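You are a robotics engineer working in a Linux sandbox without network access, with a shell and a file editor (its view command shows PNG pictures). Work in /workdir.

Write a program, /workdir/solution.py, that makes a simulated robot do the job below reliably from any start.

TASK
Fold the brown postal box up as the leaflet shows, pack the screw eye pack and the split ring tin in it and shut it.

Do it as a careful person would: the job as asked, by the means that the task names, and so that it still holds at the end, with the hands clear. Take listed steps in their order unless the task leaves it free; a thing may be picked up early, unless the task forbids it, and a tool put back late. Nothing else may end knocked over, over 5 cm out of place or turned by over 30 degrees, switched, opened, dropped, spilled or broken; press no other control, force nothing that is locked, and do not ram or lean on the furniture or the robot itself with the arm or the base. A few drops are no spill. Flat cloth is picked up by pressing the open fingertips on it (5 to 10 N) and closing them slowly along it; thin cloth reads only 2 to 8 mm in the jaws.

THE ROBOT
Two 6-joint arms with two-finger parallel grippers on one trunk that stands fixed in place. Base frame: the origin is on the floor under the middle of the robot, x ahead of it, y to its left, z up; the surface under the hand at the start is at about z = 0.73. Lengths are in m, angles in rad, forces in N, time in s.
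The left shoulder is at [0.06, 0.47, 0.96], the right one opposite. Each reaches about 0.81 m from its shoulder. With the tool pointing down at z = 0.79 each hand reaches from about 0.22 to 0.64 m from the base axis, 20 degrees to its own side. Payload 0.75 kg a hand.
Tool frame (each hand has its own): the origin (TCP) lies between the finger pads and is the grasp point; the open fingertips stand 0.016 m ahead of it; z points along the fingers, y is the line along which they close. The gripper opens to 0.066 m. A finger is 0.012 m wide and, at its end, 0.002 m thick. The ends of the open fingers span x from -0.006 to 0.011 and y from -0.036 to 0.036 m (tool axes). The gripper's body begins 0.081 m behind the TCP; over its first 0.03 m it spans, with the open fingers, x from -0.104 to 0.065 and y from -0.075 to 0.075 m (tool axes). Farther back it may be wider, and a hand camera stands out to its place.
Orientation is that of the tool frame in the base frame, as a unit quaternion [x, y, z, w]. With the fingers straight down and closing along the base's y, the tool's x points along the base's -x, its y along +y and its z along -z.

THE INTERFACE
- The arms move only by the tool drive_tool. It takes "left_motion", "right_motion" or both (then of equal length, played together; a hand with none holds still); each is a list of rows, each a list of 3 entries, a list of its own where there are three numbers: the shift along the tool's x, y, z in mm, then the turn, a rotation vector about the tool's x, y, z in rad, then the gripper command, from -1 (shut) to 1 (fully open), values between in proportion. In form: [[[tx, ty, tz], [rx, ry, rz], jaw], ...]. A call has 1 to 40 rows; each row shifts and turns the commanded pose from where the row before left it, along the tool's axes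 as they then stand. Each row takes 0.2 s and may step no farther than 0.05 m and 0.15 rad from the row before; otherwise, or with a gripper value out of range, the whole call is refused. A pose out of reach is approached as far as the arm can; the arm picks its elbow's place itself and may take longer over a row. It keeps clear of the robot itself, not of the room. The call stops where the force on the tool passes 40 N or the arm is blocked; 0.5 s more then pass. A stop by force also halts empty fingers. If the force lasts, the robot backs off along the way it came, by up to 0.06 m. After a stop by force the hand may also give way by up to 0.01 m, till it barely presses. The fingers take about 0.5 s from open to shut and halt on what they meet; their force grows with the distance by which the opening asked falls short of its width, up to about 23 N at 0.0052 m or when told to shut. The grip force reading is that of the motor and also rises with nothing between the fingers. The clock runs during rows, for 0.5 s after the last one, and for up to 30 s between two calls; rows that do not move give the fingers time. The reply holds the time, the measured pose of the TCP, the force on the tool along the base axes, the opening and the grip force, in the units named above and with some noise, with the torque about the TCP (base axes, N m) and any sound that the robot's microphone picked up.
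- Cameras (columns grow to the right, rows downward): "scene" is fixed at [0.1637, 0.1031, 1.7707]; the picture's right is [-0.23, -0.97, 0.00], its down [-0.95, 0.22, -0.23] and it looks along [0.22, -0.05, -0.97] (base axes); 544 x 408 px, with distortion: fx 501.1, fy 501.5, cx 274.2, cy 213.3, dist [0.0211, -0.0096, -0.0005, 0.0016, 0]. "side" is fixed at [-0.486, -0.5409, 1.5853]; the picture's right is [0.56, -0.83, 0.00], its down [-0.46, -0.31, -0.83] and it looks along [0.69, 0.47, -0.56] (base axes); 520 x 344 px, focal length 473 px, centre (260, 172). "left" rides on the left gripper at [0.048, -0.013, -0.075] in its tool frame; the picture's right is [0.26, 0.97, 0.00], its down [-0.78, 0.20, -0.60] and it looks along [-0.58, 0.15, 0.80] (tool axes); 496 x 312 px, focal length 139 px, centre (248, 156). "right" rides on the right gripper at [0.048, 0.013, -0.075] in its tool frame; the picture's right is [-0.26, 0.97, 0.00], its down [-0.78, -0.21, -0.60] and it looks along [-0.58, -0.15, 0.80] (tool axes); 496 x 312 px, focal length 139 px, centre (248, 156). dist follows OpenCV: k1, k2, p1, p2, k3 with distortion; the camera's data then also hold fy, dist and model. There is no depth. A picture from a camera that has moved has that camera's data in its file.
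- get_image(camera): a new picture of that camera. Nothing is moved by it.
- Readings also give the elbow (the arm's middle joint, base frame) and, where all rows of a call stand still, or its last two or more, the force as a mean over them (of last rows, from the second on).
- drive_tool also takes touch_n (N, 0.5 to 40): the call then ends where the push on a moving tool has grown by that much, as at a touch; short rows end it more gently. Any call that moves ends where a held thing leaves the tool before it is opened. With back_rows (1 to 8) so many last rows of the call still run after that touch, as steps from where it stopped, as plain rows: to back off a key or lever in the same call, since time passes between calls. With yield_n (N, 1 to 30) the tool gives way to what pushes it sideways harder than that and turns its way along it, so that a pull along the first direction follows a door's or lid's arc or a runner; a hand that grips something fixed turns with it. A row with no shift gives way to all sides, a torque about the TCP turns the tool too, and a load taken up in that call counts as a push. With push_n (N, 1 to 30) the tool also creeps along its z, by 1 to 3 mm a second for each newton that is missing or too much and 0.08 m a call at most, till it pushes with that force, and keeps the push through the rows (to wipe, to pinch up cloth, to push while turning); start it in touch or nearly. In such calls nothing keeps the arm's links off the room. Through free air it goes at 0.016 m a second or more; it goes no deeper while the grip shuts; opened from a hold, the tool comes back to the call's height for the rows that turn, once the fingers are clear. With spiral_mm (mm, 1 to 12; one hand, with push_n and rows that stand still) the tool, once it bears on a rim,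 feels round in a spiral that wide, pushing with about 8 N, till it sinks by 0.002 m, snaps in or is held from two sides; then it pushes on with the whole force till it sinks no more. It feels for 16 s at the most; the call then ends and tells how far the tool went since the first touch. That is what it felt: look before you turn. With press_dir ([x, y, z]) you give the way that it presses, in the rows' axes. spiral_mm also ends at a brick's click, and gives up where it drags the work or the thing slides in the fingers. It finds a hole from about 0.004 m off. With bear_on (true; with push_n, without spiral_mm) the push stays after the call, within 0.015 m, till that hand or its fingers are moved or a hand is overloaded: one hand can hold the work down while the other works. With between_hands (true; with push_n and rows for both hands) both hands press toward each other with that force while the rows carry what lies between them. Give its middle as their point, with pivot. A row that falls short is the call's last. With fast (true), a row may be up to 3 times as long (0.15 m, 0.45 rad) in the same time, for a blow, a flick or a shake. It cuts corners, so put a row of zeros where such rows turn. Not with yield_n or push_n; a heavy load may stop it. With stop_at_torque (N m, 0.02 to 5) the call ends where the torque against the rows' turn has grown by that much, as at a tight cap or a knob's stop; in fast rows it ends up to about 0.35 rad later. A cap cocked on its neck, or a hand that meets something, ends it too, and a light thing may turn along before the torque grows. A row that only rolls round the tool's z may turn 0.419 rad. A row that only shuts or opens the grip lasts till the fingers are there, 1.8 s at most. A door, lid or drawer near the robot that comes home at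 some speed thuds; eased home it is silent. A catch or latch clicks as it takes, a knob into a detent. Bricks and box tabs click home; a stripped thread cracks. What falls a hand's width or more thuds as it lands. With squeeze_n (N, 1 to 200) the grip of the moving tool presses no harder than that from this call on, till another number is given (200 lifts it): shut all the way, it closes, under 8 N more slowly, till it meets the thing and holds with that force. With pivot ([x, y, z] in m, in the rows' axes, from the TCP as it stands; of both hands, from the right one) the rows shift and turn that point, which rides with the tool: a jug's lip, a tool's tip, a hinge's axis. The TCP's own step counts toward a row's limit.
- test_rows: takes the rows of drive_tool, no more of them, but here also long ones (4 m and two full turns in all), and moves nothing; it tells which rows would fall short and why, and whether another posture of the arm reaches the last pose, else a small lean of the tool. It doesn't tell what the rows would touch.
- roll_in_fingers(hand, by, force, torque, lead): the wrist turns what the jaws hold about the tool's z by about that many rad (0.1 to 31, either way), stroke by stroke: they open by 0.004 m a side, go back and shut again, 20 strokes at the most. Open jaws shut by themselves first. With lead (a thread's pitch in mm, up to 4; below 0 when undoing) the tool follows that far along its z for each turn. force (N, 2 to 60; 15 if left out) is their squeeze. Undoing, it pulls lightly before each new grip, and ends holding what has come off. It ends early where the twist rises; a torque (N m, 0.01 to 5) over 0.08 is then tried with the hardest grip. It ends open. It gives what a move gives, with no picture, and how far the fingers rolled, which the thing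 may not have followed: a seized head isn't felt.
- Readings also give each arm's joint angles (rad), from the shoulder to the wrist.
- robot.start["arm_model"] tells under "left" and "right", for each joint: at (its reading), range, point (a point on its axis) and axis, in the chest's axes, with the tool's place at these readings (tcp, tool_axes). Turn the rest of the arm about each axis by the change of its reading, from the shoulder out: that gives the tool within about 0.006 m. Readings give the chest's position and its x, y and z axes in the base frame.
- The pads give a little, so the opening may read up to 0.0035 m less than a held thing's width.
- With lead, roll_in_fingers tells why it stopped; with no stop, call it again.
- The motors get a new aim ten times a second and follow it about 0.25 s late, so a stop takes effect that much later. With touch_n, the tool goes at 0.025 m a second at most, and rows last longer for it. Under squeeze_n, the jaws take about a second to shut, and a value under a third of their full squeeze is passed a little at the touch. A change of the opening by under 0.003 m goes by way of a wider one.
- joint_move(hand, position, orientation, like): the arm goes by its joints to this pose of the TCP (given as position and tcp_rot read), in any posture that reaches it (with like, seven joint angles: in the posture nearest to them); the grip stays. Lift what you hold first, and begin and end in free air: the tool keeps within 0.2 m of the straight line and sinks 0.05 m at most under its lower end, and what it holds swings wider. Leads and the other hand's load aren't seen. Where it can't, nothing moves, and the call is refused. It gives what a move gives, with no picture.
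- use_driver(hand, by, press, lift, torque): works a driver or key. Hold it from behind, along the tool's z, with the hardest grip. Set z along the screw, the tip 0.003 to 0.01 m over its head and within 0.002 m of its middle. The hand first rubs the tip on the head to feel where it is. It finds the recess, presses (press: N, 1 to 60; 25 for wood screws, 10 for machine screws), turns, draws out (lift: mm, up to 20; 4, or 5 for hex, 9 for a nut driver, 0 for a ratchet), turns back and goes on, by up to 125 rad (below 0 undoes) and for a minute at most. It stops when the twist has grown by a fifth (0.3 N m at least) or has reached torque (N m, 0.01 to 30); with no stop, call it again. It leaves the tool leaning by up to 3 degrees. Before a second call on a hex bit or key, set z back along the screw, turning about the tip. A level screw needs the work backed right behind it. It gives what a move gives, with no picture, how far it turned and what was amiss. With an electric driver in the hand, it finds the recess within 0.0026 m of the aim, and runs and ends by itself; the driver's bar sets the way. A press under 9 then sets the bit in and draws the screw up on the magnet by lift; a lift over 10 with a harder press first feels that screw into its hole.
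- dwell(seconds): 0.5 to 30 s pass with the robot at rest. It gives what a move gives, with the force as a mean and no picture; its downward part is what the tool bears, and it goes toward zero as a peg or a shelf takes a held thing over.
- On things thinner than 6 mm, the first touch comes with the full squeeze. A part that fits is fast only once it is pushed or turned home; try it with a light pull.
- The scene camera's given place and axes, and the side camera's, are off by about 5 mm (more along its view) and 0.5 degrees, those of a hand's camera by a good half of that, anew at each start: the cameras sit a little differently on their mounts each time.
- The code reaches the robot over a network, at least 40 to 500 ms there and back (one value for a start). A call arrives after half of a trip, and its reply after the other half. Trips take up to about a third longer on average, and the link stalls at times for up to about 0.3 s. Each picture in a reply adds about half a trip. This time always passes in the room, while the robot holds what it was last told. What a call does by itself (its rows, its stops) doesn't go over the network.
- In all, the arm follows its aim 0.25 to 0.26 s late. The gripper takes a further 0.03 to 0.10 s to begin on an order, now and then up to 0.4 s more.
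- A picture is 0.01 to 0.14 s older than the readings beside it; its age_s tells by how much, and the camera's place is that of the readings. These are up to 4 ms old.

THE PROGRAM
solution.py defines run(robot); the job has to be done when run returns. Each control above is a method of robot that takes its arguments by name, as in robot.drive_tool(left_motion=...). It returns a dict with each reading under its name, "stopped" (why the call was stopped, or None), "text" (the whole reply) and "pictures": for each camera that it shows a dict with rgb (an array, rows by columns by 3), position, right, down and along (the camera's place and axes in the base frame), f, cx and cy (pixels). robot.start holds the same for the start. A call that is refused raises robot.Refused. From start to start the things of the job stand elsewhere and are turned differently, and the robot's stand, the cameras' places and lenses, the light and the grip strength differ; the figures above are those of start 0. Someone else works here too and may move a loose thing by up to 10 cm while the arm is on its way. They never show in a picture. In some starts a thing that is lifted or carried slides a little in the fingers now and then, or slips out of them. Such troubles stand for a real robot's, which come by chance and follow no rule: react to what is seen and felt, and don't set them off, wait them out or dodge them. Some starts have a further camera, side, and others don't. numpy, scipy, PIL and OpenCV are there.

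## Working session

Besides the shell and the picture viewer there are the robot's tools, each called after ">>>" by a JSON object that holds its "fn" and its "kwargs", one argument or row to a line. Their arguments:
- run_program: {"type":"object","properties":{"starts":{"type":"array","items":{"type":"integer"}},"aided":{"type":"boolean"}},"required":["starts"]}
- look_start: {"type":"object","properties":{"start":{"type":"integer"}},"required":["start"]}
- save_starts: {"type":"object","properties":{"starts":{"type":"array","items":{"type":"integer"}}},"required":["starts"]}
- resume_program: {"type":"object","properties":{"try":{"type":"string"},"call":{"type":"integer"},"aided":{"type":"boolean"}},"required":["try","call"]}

Start 0 reads:
time: 0.0
left_position: [0.3911, 0.1446, 0.9731]
left_tcp_rot: [0.002, 1.0, 0.008, -0.009]
left_force: [-0.8, 0.2, -0.8]
left_wrist_torque: [-0.02, -0.02, -0.02]
left_grip_width: 0.066
left_grasp_force: 0.2
left_joint angles: [0.777, 0.4, 0.0, 1.306, 0.002, 1.461, 0.771]
left_elbow: [0.183, 0.35, 1.213]
right_position: [0.3774, -0.1768, 0.981]
right_tcp_rot: [-0.002, 1.0, -0.007, -0.008]
right_force: [0.2, 0.0, 0.0]
right_wrist_torque: [0.04, 0.02, -0.02]
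right_grip_width: 0.066
right_grasp_force: 0.0
right_joint angles: [0.745, 0.283, 0.0, 1.457, 0.0, 1.422, 0.742]
right_elbow: [0.163, -0.3741, 1.2309]
chest position: [-0.0001, -0.0002, 0.9601]
chest axes: [[1.0, -0.0004, 0.0], [0.0004, 1.0, 0.0], [0.0, 0.0, 1.0]]
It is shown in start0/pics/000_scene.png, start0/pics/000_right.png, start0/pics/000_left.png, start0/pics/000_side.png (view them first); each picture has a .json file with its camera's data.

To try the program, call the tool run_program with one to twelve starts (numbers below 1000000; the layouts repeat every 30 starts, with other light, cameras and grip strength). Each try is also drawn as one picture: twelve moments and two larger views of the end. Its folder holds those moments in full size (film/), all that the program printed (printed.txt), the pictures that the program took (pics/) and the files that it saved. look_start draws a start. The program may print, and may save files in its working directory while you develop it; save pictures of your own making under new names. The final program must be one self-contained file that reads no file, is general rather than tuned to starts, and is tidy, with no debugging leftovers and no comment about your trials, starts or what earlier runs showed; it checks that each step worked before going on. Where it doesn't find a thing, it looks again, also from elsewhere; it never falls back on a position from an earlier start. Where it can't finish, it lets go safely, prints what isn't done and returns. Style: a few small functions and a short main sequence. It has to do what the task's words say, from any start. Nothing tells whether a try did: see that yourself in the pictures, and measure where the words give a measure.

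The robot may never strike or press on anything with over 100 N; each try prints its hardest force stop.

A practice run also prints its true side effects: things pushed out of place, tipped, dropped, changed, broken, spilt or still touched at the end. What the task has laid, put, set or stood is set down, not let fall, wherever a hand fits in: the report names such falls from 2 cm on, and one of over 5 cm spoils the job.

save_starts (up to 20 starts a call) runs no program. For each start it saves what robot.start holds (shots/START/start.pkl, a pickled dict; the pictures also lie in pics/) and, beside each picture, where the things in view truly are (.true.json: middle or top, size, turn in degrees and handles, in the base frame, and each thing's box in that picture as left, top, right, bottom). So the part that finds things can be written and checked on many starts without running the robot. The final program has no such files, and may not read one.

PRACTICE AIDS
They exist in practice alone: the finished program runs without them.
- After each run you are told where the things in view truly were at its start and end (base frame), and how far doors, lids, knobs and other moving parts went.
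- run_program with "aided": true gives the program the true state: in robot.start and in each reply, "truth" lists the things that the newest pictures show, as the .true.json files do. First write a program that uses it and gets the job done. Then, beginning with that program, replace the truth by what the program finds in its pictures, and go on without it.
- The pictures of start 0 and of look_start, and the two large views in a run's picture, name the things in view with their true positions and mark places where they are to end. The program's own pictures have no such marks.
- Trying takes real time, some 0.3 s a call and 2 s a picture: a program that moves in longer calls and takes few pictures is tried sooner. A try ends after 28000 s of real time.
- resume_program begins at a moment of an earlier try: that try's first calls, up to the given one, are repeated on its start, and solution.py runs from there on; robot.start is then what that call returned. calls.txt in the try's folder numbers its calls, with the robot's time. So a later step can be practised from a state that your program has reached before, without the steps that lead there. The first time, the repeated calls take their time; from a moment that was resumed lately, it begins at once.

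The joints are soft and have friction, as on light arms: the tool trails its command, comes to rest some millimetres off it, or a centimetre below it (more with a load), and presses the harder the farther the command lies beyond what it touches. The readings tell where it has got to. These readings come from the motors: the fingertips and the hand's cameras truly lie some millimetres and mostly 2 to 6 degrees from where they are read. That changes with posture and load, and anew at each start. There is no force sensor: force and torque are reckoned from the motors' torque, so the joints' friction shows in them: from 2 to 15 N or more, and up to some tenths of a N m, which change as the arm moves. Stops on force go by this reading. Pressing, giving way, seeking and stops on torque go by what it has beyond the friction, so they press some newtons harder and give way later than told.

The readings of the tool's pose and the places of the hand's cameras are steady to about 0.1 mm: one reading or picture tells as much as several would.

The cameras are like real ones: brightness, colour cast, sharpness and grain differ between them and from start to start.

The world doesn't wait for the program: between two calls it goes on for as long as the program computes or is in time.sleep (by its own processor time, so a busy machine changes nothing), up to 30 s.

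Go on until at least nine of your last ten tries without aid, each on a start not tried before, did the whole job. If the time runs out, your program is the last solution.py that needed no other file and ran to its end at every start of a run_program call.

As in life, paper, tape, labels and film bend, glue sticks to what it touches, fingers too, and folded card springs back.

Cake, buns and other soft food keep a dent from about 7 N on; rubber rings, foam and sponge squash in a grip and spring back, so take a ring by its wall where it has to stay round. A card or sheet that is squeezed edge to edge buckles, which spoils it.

```bash
cd /workdir && ls -laR . | head -50 && for f in start0/pics/*.json; do echo $f; cat $f; echo; done; nproc; free -g; python3 -c "import cv2, numpy, scipy; print(cv2.__version__, numpy.__version__, scipy.__version__)"; pip list 2>/dev/null
```

```text
.:
total 16
drwxr-xr-x  4 agent agent 4096 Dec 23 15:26 .
drwxr-xr-x 22 root  root  4096 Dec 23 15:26 ..
drwxr-xr-x  2 agent agent 4096 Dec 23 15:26 pics
drwxr-xr-x  3 agent agent 4096 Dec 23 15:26 start0

./pics:
total 8
drwxr-xr-x 2 agent agent 4096 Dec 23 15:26 .
drwxr-xr-x 4 agent agent 4096 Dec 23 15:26 ..

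./start0:
total 12
drwxr-xr-x 3 agent agent 4096 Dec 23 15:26 .
drwxr-xr-x 4 agent agent 4096 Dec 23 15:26 ..
drwxr-xr-x 2 agent agent 4096 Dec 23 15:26 pics

./start0/pics:
total 1012
drwxr-xr-x 2 agent agent   4096 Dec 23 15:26 .
drwxr-xr-x 3 agent agent   4096 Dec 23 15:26 ..
-rw-r--r-- 1 agent agent    197 Jan  1  1970 000_left.json
-rw-r--r-- 1 agent agent 199759 Jan  1  1970 000_left.png
-rw-r--r-- 1 agent agent    201 Jan  1  1970 000_right.json
-rw-r--r-- 1 agent agent 235325 Jan  1  1970 000_right.png
-rw-r--r-- 1 agent agent    276 Jan  1  1970 000_scene.json
-rw-r--r-- 1 agent agent 327111 Jan  1  1970 000_scene.png
-rw-r--r-- 1 agent agent    199 Jan  1  1970 000_side.json
-rw-r--r-- 1 agent agent 241769 Jan  1  1970 000_side.png
start0/pics/000_left.json
{"position": [0.3451, 0.1305, 1.0473], "right": [-0.2508, 0.9678, 0.0204], "down": [0.7866, 0.1915, 0.587], "along": [0.5641, 0.1633, -0.8093], "f": 138.7, "cx": 248.0, "cy": 156.0, "age_s": 0.024}
start0/pics/000_right.json
{"position": [0.3302, -0.1631, 1.0563], "right": [0.2537, 0.9672, -0.0168], "down": [0.7846, -0.1956, 0.5883], "along": [0.5657, -0.1624, -0.8084], "f": 138.7, "cx": 248.0, "cy": 156.0, "age_s": 0.041}
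start0/pics/000_scene.json
{"position": [0.1637, 0.1031, 1.7707], "right": [-0.2289, -0.9734, 0.0], "down": [-0.9481, 0.223, -0.2267], "along": [0.2206, -0.0519, -0.974], "f": 501.1, "cx": 274.2, "cy": 213.3, "fy": 501.5, "dist": [0.0211, -0.0096, -0.0005, 0.0016, 0], "model": "radial", "age_s": 0.106}
start0/pics/000_side.json
{"position": [-0.486, -0.5409, 1.5853], "right": [0.5596, -0.8287, 0.0], "down": [-0.4606, -0.3111, -0.8313], "along": [0.6889, 0.4652, -0.5558], "f": 472.6, "cx": 260.0, "cy": 172.0, "age_s": 0.121}
2
               total        used        free      shared  buff/cache   available
Mem:               3           0           3           0           0           3
Swap:              0           0           0
4.12.0 2.3.5 1.16.1
```

View /workdir/start0/pics/000_scene.png

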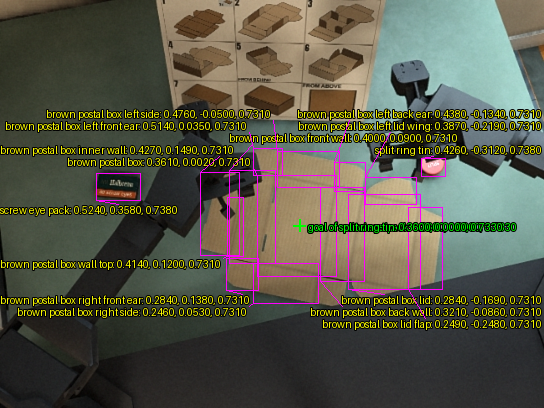

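View /workdir/start0/pics/000_right.png

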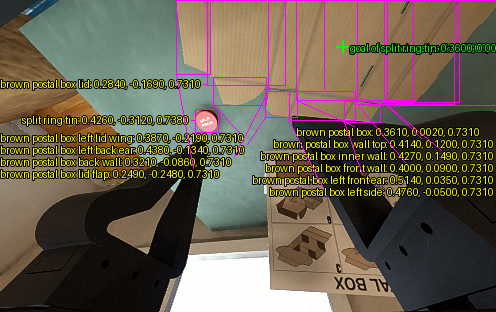

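View /workdir/start0/pics/000_left.png

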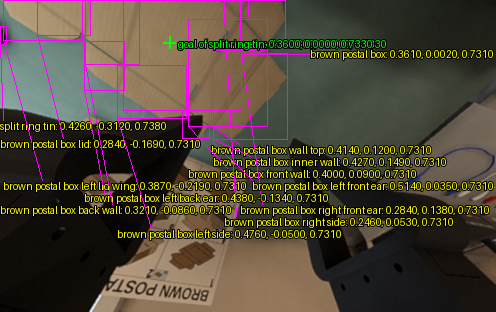

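View /workdir/start0/pics/000_side.png

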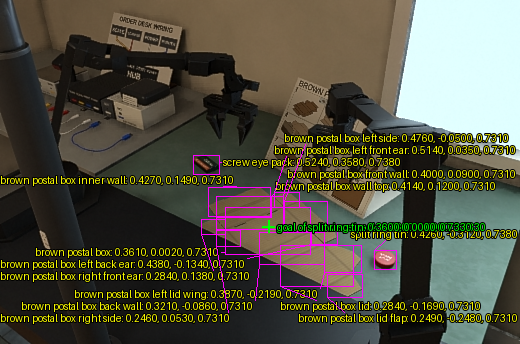

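>>> {"fn": "save_starts", "kwargs": {
  "starts": [0,1,2,3,4,5,6,7,8,9,10,11,12,13,14,15,16,17,18,19]
}}

```text
shots/0: start.pkl, pics/000_scene.true.json, pics/000_right.true.json, pics/000_left.true.json, pics/000_side.true.json
shots/1: start.pkl, pics/000_scene.true.json, pics/000_right.true.json, pics/000_left.true.json, pics/000_side.true.json
shots/2: start.pkl, pics/000_scene.true.json, pics/000_right.true.json, pics/000_left.true.json, pics/000_side.true.json
shots/3: start.pkl, pics/000_scene.true.json, pics/000_right.true.json, pics/000_left.true.json, pics/000_side.true.json
shots/4: start.pkl, pics/000_scene.true.json, pics/000_right.true.json, pics/000_left.true.json, pics/000_side.true.json
shots/5: start.pkl, pics/000_scene.true.json, pics/000_right.true.json, pics/000_left.true.json, pics/000_side.true.json
shots/6: start.pkl, pics/000_scene.true.json, pics/000_right.true.json, pics/000_left.true.json, pics/000_side.true.json
shots/7: start.pkl, pics/000_scene.true.json, pics/000_right.true.json, pics/000_left.true.json, pics/000_side.true.json
shots/8: start.pkl, pics/000_scene.true.json, pics/000_right.true.json, pics/000_left.true.json, pics/000_side.true.json
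shots/9: start.pkl, pics/000_scene.true.json, pics/000_right.true.json, pics/000_left.true.json, pics/000_side.true.json
shots/10: start.pkl, pics/000_scene.true.json, pics/000_right.true.json, pics/000_left.true.json, pics/000_side.true.json
shots/11: start.pkl, pics/000_scene.true.json, pics/000_right.true.json, pics/000_left.true.json, pics/000_side.true.json
shots/12: start.pkl, pics/000_scene.true.json, pics/000_right.true.json, pics/000_left.true.json, pics/000_side.true.json
shots/13: start.pkl, pics/000_scene.true.json, pics/000_right.true.json, pics/000_left.true.json, pics/000_side.true.json
shots/14: start.pkl, pics/000_scene.true.json, pics/000_right.true.json, pics/000_left.true.json, pics/000_side.true.json
shots/15: start.pkl, pics/000_scene.true.json, pics/000_right.true.json, pics/000_left.true.json, pics/000_side.true.json
shots/16: start.pkl, pics/000_scene.true.json, pics/000_right.true.json, pics/000_left.true.json, pics/000_side.true.json
shots/17: start.pkl, pics/000_scene.true.json, pics/000_right.true.json, pics/000_left.true.json, pics/000_side.true.json
shots/18: start.pkl, pics/000_scene.true.json, pics/000_right.true.json, pics/000_left.true.json, pics/000_side.true.json
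shots/19: start.pkl, pics/000_scene.true.json, pics/000_right.true.json, pics/000_left.true.json, pics/000_side.true.json
```

>>> {"fn": "save_starts", "kwargs": {
  "starts": [20,21,22,23,24,25,26,27,28,29]
}}

```text
shots/20: start.pkl, pics/000_scene.true.json, pics/000_right.true.json, pics/000_left.true.json, pics/000_side.true.json
shots/21: start.pkl, pics/000_scene.true.json, pics/000_right.true.json, pics/000_left.true.json, pics/000_side.true.json
shots/22: start.pkl, pics/000_scene.true.json, pics/000_right.true.json, pics/000_left.true.json, pics/000_side.true.json
shots/23: start.pkl, pics/000_scene.true.json, pics/000_right.true.json, pics/000_left.true.json, pics/000_side.true.json
shots/24: start.pkl, pics/000_scene.true.json, pics/000_right.true.json, pics/000_left.true.json, pics/000_side.true.json
shots/25: start.pkl, pics/000_scene.true.json, pics/000_right.true.json, pics/000_left.true.json, pics/000_side.true.json
shots/26: start.pkl, pics/000_scene.true.json, pics/000_right.true.json, pics/000_left.true.json, pics/000_side.true.json
shots/27: start.pkl, pics/000_scene.true.json, pics/000_right.true.json, pics/000_left.true.json, pics/000_side.true.json
shots/28: start.pkl, pics/000_scene.true.json, pics/000_right.true.json, pics/000_left.true.json, pics/000_side.true.json
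shots/29: start.pkl, pics/000_scene.true.json, pics/000_right.true.json, pics/000_left.true.json, pics/000_side.true.json
```

```bash
cd /workdir && ls shots/0 shots/0/pics; cat shots/0/pics/000_scene.true.json; python3 -c "
import pickle
d=pickle.load(open('shots/0/start.pkl','rb'))
for k,v in d.items():
    if k=='pictures':
        for c,p in v.items(): print(c,{kk:(vv if kk!='rgb' else vv.shape) for kk,vv in p.items()})
    else: print(k,':',v)
"
```

```text
shots/0:
pics
start.pkl

shots/0/pics:
000_left.json
000_left.png
000_left.true.json
000_right.json
000_right.png
000_right.true.json
000_scene.json
000_scene.png
000_scene.true.json
000_side.json
000_side.png
000_side.true.json
{"time_s": 0.0, "things": [{"name": "brown postal box", "centre": [0.361, 0.002, 0.731], "size": [0.193, 0.133, 0.003], "yaw": 156.0, "tilt": 0, "foot_top_z": [0.73, 0.733], "box": [257, 175, 336, 276]}, {"name": "screw eye pack", "centre": [0.524, 0.358, 0.738], "size": [0.085, 0.048, 0.017], "yaw": -108.0, "tilt": 0, "foot_top_z": [0.73, 0.747], "box": [96, 173, 140, 200]}, {"name": "brown postal box inside", "top": [0.36, 0.0, 0.733], "size": [0.166, 0.096], "yaw": 156.0}, {"name": "split ring tin", "centre": [0.426, -0.312, 0.738], "size": [0.054, 0.054, 0.017], "yaw": 93.0, "tilt": 0, "foot_top_z": [0.73, 0.747], "box": [421, 158, 445, 176]}, {"name": "brown postal box wall top", "centre": [0.414, 0.12, 0.731], "moves": "turns", "axis": [0.91, -0.41, 0.0], "pivot": [0.412, 0.116, 0.731], "now": -0.0, "shut_open": [90.0, 0.0], "box": [227, 197, 243, 256]}, {"name": "brown postal box inner wall", "centre": [0.427, 0.149, 0.731], "handles": [[0.436, 0.168, 0.731]], "moves": "turns", "axis": [0.91, -0.41, 0.0], "pivot": [0.415, 0.122, 0.731], "now": -0.0, "shut_open": [90.0, 0.0], "box":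 [200, 172, 239, 255]}, {"name": "brown postal box front wall", "centre": [0.4, 0.09, 0.731], "moves": "turns", "axis": [0.91, -0.41, 0.0], "pivot": [0.388, 0.062, 0.731], "now": -0.0, "shut_open": [90.0, 0.0], "box": [229, 170, 275, 263]}, {"name": "brown postal box left lid wing", "centre": [0.387, -0.219, 0.731], "handles": [[0.4, -0.241, 0.731]], "moves": "turns", "axis": [-0.41, -0.91, 0.0], "pivot": [0.368, -0.207, 0.731], "now": 0.0, "shut_open": [90.0, 0.0], "box": [365, 177, 416, 204]}, {"name": "brown postal box left back ear", "centre": [0.438, -0.134, 0.731], "handles": [[0.418, -0.15, 0.731]], "moves": "turns", "axis": [-0.91, 0.41, 0.0], "pivot": [0.45, -0.108, 0.731], "now": 0.0, "shut_open": [90.0, 0.0], "box": [334, 162, 365, 191]}, {"name": "brown postal box right front ear", "centre": [0.284, 0.138, 0.731], "handles": [[0.297, 0.157, 0.731]], "moves": "turns", "axis": [0.91, -0.41, 0.0], "pivot": [0.271, 0.111, 0.731], "now": -0.0, "shut_open": [90.0, 0.0], "box": [226, 258, 258, 290]}, {"name": "brown postal box lid", "centre": [0.284, -0.169, 0.731], "moves": "turns", "axis": [-0.91, 0.41, 0.0], "pivot": [0.309, -0.113, 0.731], "now": -0.0, "shut_open": [90.0, 0.0], "box": [348, 194, 420, 289]}, {"name": "brown postal box back wall", "centre": [0.321, -0.086, 0.731], "moves": "turns", "axis": [-0.91, 0.41, 0.0], "pivot": [0.333, -0.059, 0.731], "now": -0.0, "shut_open": [90.0, 0.0], "box": [320, 187, 364, 281]}, {"name": "brown postal box lid flap", "centre": [0.249, -0.248, 0.731], "handles": [[0.241, -0.264, 0.731]], "moves": "turns", "axis": [-0.91, 0.41, 0.0], "pivot": [0.259, -0.225, 0.731], "now": -0.0, "shut_open": [90.0, 0.0], "box": [408, 207, 442, 289]}, {"name": "brown postal box left front ear", "centre": [0.514, 0.035, 0.731], "handles":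 [[0.512, 0.06, 0.731]], "moves": "turns", "axis": [0.91, -0.41, 0.0], "pivot": [0.502, 0.007, 0.731], "now": -0.0, "shut_open": [90.0, 0.0], "box": [253, 148, 282, 175]}, {"name": "brown postal box right side", "centre": [0.246, 0.053, 0.731], "moves": "turns", "axis": [0.41, 0.91, 0.0], "pivot": [0.273, 0.041, 0.731], "now": -0.0, "shut_open": [90.0, 0.0], "box": [253, 263, 318, 303]}, {"name": "brown postal box left side", "centre": [0.476, -0.05, 0.731], "moves": "turns", "axis": [-0.41, -0.91, 0.0], "pivot": [0.449, -0.038, 0.731], "now": -0.0, "shut_open": [90.0, 0.0], "box": [277, 151, 339, 187]}]}stopped : None
text : time: 0.0
left_position: [0.3911, 0.1446, 0.9731]
left_tcp_rot: [0.002, 1.0, 0.008, -0.009]
left_force: [-0.8, 0.2, -0.8]
left_wrist_torque: [-0.02, -0.02, -0.02]
left_grip_width: 0.066
left_grasp_force: 0.2
left_joint angles: [0.777, 0.4, 0.0, 1.306, 0.002, 1.461, 0.771]
left_elbow: [0.183, 0.35, 1.213]
right_position: [0.3774, -0.1768, 0.981]
right_tcp_rot: [-0.002, 1.0, -0.007, -0.008]
right_force: [0.2, 0.0, 0.0]
right_wrist_torque: [0.04, 0.02, -0.02]
right_grip_width: 0.066
right_grasp_force: 0.0
right_joint angles: [0.745, 0.283, 0.0, 1.457, 0.0, 1.422, 0.742]
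right_elbow: [0.163, -0.3741, 1.2309]
chest position: [-0.0001, -0.0002, 0.9601]
chest axes: [[1.0, -0.0004, 0.0], [0.0004, 1.0, 0.0], [0.0, 0.0, 1.0]]
time : 0.0
left_position : [0.3911, 0.1446, 0.9731]
left_tcp_rot : [0.002, 1.0, 0.008, -0.009]
left_force : [-0.8, 0.2, -0.8]
left_wrist_torque : [-0.02, -0.02, -0.02]
left_grip_width : 0.066
left_grasp_force : 0.2
left_joint angles : [0.777, 0.4, 0.0, 1.306, 0.002, 1.461, 0.771]
left_elbow : [0.183, 0.35, 1.213]
right_position : [0.3774, -0.1768, 0.981]
right_tcp_rot : [-0.002, 1.0, -0.007, -0.008]
right_force : [0.2, 0.0, 0.0]
right_wrist_torque : [0.04, 0.02, -0.02]
right_grip_width : 0.066
right_grasp_force : 0.0
right_joint angles : [0.745, 0.283, 0.0, 1.457, 0.0, 1.422, 0.742]
right_elbow : [0.163, -0.3741, 1.2309]
chest position : [-0.0001, -0.0002, 0.9601]
chest axes : [[1.0, -0.0004, 0.0], [0.0004, 1.0, 0.0], [0.0, 0.0, 1.0]]
scene {'position': array([0.1637, 0.1031, 1.7707]), 'right': array([-0.2289, -0.9734,  0.    ]), 'down': array([-0.9481,  0.223 , -0.2267]), 'along': array([ 0.2206, -0.0519, -0.974 ]), 'f': 501.1, 'cx': 274.2, 'cy': 213.3, 'fy': 501.5, 'dist': array([ 0.0211, -0.0096, -0.0005,  0.0016,  0.    ]), 'model': 'radial', 'age_s': 0.106, 'rgb': (408, 544, 3)}
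right {'position': array([ 0.3302, -0.1631,  1.0563]), 'right': array([ 0.2537,  0.9672, -0.0168]), 'down': array([ 0.7846, -0.1956,  0.5883]), 'along': array([ 0.5657, -0.1624, -0.8084]), 'f': 138.7, 'cx': 248.0, 'cy': 156.0, 'age_s': 0.041, 'rgb': (312, 496, 3)}
left {'position': array([0.3451, 0.1305, 1.0473]), 'right': array([-0.2508,  0.9678,  0.0204]), 'down': array([0.7866, 0.1915, 0.587 ]), 'along': array([ 0.5641,  0.1633, -0.8093]), 'f': 138.7, 'cx': 248.0, 'cy': 156.0, 'age_s': 0.024, 'rgb': (312, 496, 3)}
side {'position': array([-0.486 , -0.5409,  1.5853]), 'right': array([ 0.5596, -0.8287,  0.    ]), 'down': array([-0.4606, -0.3111, -0.8313]), 'along': array([ 0.6889,  0.4652, -0.5558]), 'f': 472.6, 'cx': 260.0, 'cy': 172.0, 'age_s': 0.121, 'rgb': (344, 520, 3)}
arm_model : {'left': {'at': [0.77597, 0.40038, 0.00017, 1.30516, 0.00122, 1.46032, 0.77126], 'range': [[-3.05433, 3.05433], [-1.81514, 1.22173], [0.0, 0.0], [0.03491, 3.10669], [-3.05433, 3.05433], [-1.8326, 2.19911], [-3.05433, 3.05433]], 'point': [[0.06, 0.47, -0.048], [0.06, 0.47, 0.0], [0.06, 0.47, 0.0], [0.1826, 0.3497, 0.2531], [0.3241, 0.2109, 0.2262], [0.3948, 0.1415, 0.2127], [0.3929, 0.1432, 0.108]], 'axis': [[0.0, 0.0, -1.0], [0.7004, 0.7138, 0.0], [0.0, 0.0, 0.0], [0.7004, 0.7138, 0.0], [-0.7073, 0.694, 0.1344], [0.7002, 0.7139, -0.0012], [0.0182, -0.0161, 0.9997]], 'slides': [False, False, False, False, False, False, False], 'tcp': [0.3913, 0.1447, 0.0131], 'tool_axes': [[-0.9998, 0.0036, 0.0174], [0.0039, 0.9999, 0.0161], [-0.0174, 0.0161, -0.9997]]}, 'right': {'at': [0.74578, 0.28292, 0.0, 1.45805, 0.00017, 1.42192, 0.74124], 'range': [[-3.05433, 3.05433], [-1.81514, 1.22173], [0.0, 0.0], [0.03491, 3.10669], [-3.05433, 3.05433], [-1.8326, 2.19911], [-3.05433, 3.05433]], 'point': [[0.06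, -0.47, -0.048], [0.06, -0.47, 0.0], [0.06, -0.47, 0.0], [0.1635, -0.3744, 0.2714], [0.3083, -0.2406, 0.2376], [0.3807, -0.1738, 0.2206], [0.3791, -0.1753, 0.1159]], 'axis': [[0.0, 0.0, 1.0], [-0.6785, 0.7346, 0.0], [0.0, 0.0, 0.0], [-0.6785, 0.7346, 0.0], [0.724, 0.6687, -0.1694], [-0.6785, 0.7346, 0.0001], [-0.0157, -0.0144, -0.9998]], 'slides': [False, False, False, False, False, False, False], 'tcp': [0.3777, -0.1766, 0.0209], 'tool_axes': [[-0.9999, -0.0035, 0.015], [-0.0037, 0.9999, -0.0143], [-0.0149, -0.0144, -0.9998]]}}
```

```bash
cd /workdir && mkdir -p tmp && cat > tmp/ov.py <<'E'
import pickle, json, numpy as np, cv2
from PIL import Image
for s in range(30):
    T={}
    for c in ['scene','side','left','right']:
        try:
            for t in json.load(open(f'shots/{s}/pics/000_{c}.true.json'))['things']: T[t['name']]=t
        except Exception as e: pass
    d=pickle.load(open(f'shots/{s}/start.pkl','rb'))
    print(s, [(n[-10:],t['centre'],t['size'],t['yaw']) for n,t in T.items() if 'size' in t and 'centre' in t], list(d['pictures']), len(T))
for k in range(3):
    ims=[np.array(Image.open(f'shots/{s}/pics/000_scene.png').convert('RGB').resize((544,408))) for s in range(k*10,k*10+10)]
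    ims+= [ims[0]*0]*2
    Image.fromarray(np.vstack([np.hstack(ims[i*3:i*3+3]) for i in range(4)])).save(f'tmp/ov{k}.png')
E
python3 tmp/ov.py
```

```text
0 [('postal box', [0.361, 0.002, 0.731], [0.193, 0.133, 0.003], 156.0), ('w eye pack', [0.524, 0.358, 0.738], [0.085, 0.048, 0.017], -108.0), ('t ring tin', [0.426, -0.312, 0.738], [0.054, 0.054, 0.017], 93.0)] ['scene', 'right', 'left', 'side'] 16
1 [('postal box', [0.377, 0.07, 0.731], [0.193, 0.133, 0.003], 143.0), ('w eye pack', [0.389, 0.38, 0.738], [0.085, 0.048, 0.017], 12.0), ('t ring tin', [0.36, -0.341, 0.738], [0.054, 0.054, 0.017], 138.0)] ['scene', 'right', 'left', 'side'] 16
2 [('postal box', [0.422, 0.003, 0.731], [0.193, 0.133, 0.003], -169.0), ('w eye pack', [0.512, 0.301, 0.738], [0.085, 0.048, 0.017], 114.0), ('t ring tin', [0.315, -0.342, 0.738], [0.054, 0.054, 0.017], -164.0)] ['scene', 'right', 'left', 'side'] 16
3 [('postal box', [0.346, -0.012, 0.731], [0.193, 0.133, 0.003], 147.0), ('w eye pack', [0.49, 0.289, 0.738], [0.085, 0.048, 0.017], -160.0), ('t ring tin', [0.265, -0.452, 0.738], [0.054, 0.054, 0.017], 176.0)] ['scene', 'right', 'left', 'side'] 16
4 [('postal box', [0.376, 0.018, 0.731], [0.193, 0.133, 0.003], 156.0), ('w eye pack', [0.29, 0.317, 0.738], [0.085, 0.048, 0.017], 154.0), ('t ring tin', [0.355, -0.351, 0.738], [0.054, 0.054, 0.017], 132.0)] ['scene', 'right', 'left', 'side'] 16
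5 [('postal box', [0.357, 0.07, 0.731], [0.193, 0.133, 0.003], 168.0), ('w eye pack', [0.509, 0.51, 0.738], [0.085, 0.048, 0.017], 95.0), ('t ring tin', [0.528, -0.2, 0.738], [0.054, 0.054, 0.017], -164.0)] ['scene', 'right', 'left', 'side'] 16
6 [('postal box', [0.445, 0.043, 0.731], [0.193, 0.133, 0.003], -177.0), ('w eye pack', [0.574, 0.325, 0.738], [0.085, 0.048, 0.017], 117.0), ('t ring tin', [0.596, -0.47, 0.738], [0.054, 0.054, 0.017], -129.0)] ['scene', 'right', 'left', 'side'] 16
7 [('postal box', [0.466, 0.082, 0.731], [0.193, 0.133, 0.003], 153.0), ('w eye pack', [0.556, 0.329, 0.738], [0.085, 0.048, 0.017], -127.0), ('t ring tin', [0.505, -0.369, 0.738], [0.054, 0.054, 0.017], -57.0)] ['scene', 'right', 'left', 'side'] 16
8 [('postal box', [0.371, -0.005, 0.731], [0.193, 0.133, 0.003], -168.0), ('w eye pack', [0.432, 0.257, 0.738], [0.085, 0.048, 0.017], -32.0), ('t ring tin', [0.485, -0.409, 0.738], [0.054, 0.054, 0.017], -39.0), ('ox leaflet', [0.716, -0.083, 0.863], [0.42, 0.193, 0.265], -91.0)] ['scene', 'right', 'left', 'side'] 16
9 [('postal box', [0.456, 0.118, 0.731], [0.193, 0.133, 0.003], 165.0), ('w eye pack', [0.575, 0.368, 0.738], [0.085, 0.048, 0.017], 87.0), ('t ring tin', [0.418, -0.327, 0.738], [0.054, 0.054, 0.017], 156.0)] ['scene', 'right', 'left', 'side'] 16
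10 [('postal box', [0.409, 0.073, 0.731], [0.193, 0.133, 0.003], 163.0), ('w eye pack', [0.305, 0.428, 0.738], [0.085, 0.048, 0.017], 178.0), ('t ring tin', [0.472, -0.349, 0.738], [0.054, 0.054, 0.017], -176.0)] ['scene', 'right', 'left', 'side'] 16
11 [('postal box', [0.427, 0.125, 0.731], [0.193, 0.133, 0.003], 162.0), ('w eye pack', [0.395, 0.385, 0.738], [0.085, 0.048, 0.017], -117.0), ('t ring tin', [0.399, -0.333, 0.738], [0.054, 0.054, 0.017], 66.0)] ['scene', 'right', 'left', 'side'] 16
12 [('postal box', [0.355, 0.042, 0.731], [0.193, 0.133, 0.003], 156.0), ('w eye pack', [0.463, 0.329, 0.738], [0.085, 0.048, 0.017], -134.0), ('t ring tin', [0.54, -0.373, 0.738], [0.054, 0.054, 0.017], 176.0)] ['scene', 'right', 'left', 'side'] 16
13 [('postal box', [0.408, 0.139, 0.731], [0.193, 0.133, 0.003], 149.0), ('w eye pack', [0.413, 0.425, 0.738], [0.085, 0.048, 0.017], 171.0), ('t ring tin', [0.419, -0.308, 0.738], [0.054, 0.054, 0.017], 171.0)] ['scene', 'right', 'left', 'side'] 16
14 [('postal box', [0.314, -0.06, 0.731], [0.193, 0.133, 0.003], -30.0), ('w eye pack', [0.464, 0.271, 0.738], [0.085, 0.048, 0.017], -25.0), ('t ring tin', [0.422, -0.434, 0.738], [0.054, 0.054, 0.017], 95.0)] ['scene', 'right', 'left', 'side'] 16
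15 [('postal box', [0.296, 0.157, 0.731], [0.193, 0.133, 0.003], -158.0), ('w eye pack', [0.447, 0.468, 0.738], [0.085, 0.048, 0.017], 174.0), ('t ring tin', [0.457, -0.283, 0.738], [0.054, 0.054, 0.017], 106.0)] ['scene', 'right', 'left', 'side'] 16
16 [('postal box', [0.477, 0.019, 0.731], [0.193, 0.133, 0.003], 176.0), ('w eye pack', [0.443, 0.464, 0.738], [0.085, 0.048, 0.017], 44.0), ('t ring tin', [0.621, -0.257, 0.738], [0.054, 0.054, 0.017], -159.0)] ['scene', 'right', 'left', 'side'] 12
17 [('postal box', [0.456, -0.148, 0.731], [0.193, 0.133, 0.003], -176.0), ('w eye pack', [0.603, 0.249, 0.738], [0.085, 0.048, 0.017], -59.0), ('t ring tin', [0.592, -0.484, 0.738], [0.054, 0.054, 0.017], -175.0)] ['scene', 'right', 'left', 'side'] 12
18 [('postal box', [0.344, 0.038, 0.731], [0.193, 0.133, 0.003], 141.0), ('w eye pack', [0.53, 0.33, 0.738], [0.085, 0.048, 0.017], -1.0), ('t ring tin', [0.502, -0.263, 0.738], [0.054, 0.054, 0.017], 158.0)] ['scene', 'right', 'left', 'side'] 16
19 [('postal box', [0.368, -0.052, 0.731], [0.193, 0.133, 0.003], -159.0), ('w eye pack', [0.452, 0.212, 0.738], [0.085, 0.048, 0.017], -67.0), ('t ring tin', [0.489, -0.52, 0.738], [0.054, 0.054, 0.017], -19.0)] ['scene', 'right', 'left', 'side'] 16
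20 [('postal box', [0.361, 0.004, 0.731], [0.193, 0.133, 0.003], -160.0), ('w eye pack', [0.416, 0.246, 0.738], [0.085, 0.048, 0.017], 157.0), ('t ring tin', [0.346, -0.395, 0.738], [0.054, 0.054, 0.017], 97.0)] ['scene', 'right', 'left', 'side'] 16
21 [('postal box', [0.38, 0.053, 0.731], [0.193, 0.133, 0.003], -175.0), ('w eye pack', [0.415, 0.415, 0.738], [0.085, 0.048, 0.017], 89.0), ('t ring tin', [0.426, -0.306, 0.738], [0.054, 0.054, 0.017], 172.0)] ['scene', 'right', 'left', 'side'] 16
22 [('postal box', [0.383, -0.065, 0.731], [0.193, 0.133, 0.003], -165.0), ('w eye pack', [0.539, 0.36, 0.738], [0.085, 0.048, 0.017], 12.0), ('t ring tin', [0.407, -0.507, 0.738], [0.054, 0.054, 0.017], -11.0)] ['scene', 'right', 'left', 'side'] 16
23 [('postal box', [0.408, -0.035, 0.731], [0.193, 0.133, 0.003], 178.0), ('w eye pack', [0.581, 0.319, 0.738], [0.085, 0.048, 0.017], 157.0), ('t ring tin', [0.571, -0.411, 0.738], [0.054, 0.054, 0.017], 77.0)] ['scene', 'right', 'left', 'side'] 16
24 [('postal box', [0.362, 0.104, 0.731], [0.193, 0.133, 0.003], -147.0), ('w eye pack', [0.473, 0.42, 0.738], [0.085, 0.048, 0.017], 161.0), ('t ring tin', [0.381, -0.34, 0.738], [0.054, 0.054, 0.017], 137.0)] ['scene', 'right', 'left', 'side'] 16
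25 [('postal box', [0.398, 0.07, 0.731], [0.193, 0.133, 0.003], 170.0), ('w eye pack', [0.562, 0.374, 0.738], [0.085, 0.048, 0.017], 75.0), ('t ring tin', [0.381, -0.452, 0.738], [0.054, 0.054, 0.017], -156.0)] ['scene', 'right', 'left', 'side'] 16
26 [('postal box', [0.352, 0.009, 0.731], [0.193, 0.133, 0.003], 170.0), ('w eye pack', [0.525, 0.376, 0.738], [0.085, 0.048, 0.017], -55.0), ('t ring tin', [0.424, -0.403, 0.738], [0.054, 0.054, 0.017], -24.0)] ['scene', 'right', 'left', 'side'] 16
27 [('postal box', [0.371, -0.042, 0.731], [0.193, 0.133, 0.003], 163.0), ('w eye pack', [0.517, 0.419, 0.738], [0.085, 0.048, 0.017], 68.0), ('t ring tin', [0.284, -0.363, 0.738], [0.054, 0.054, 0.017], -138.0)] ['scene', 'right', 'left', 'side'] 16
28 [('postal box', [0.433, -0.14, 0.731], [0.193, 0.133, 0.003], 23.0), ('w eye pack', [0.499, 0.27, 0.738], [0.085, 0.048, 0.017], 83.0), ('t ring tin', [0.386, -0.368, 0.738], [0.054, 0.054, 0.017], -101.0)] ['scene', 'right', 'left', 'side'] 16
29 [('postal box', [0.35, 0.151, 0.731], [0.193, 0.133, 0.003], -167.0), ('w eye pack', [0.274, 0.394, 0.738], [0.085, 0.048, 0.017], -147.0), ('t ring tin', [0.427, -0.341, 0.738], [0.054, 0.054, 0.017], -53.0)] ['scene', 'right', 'left', 'side'] 16
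```

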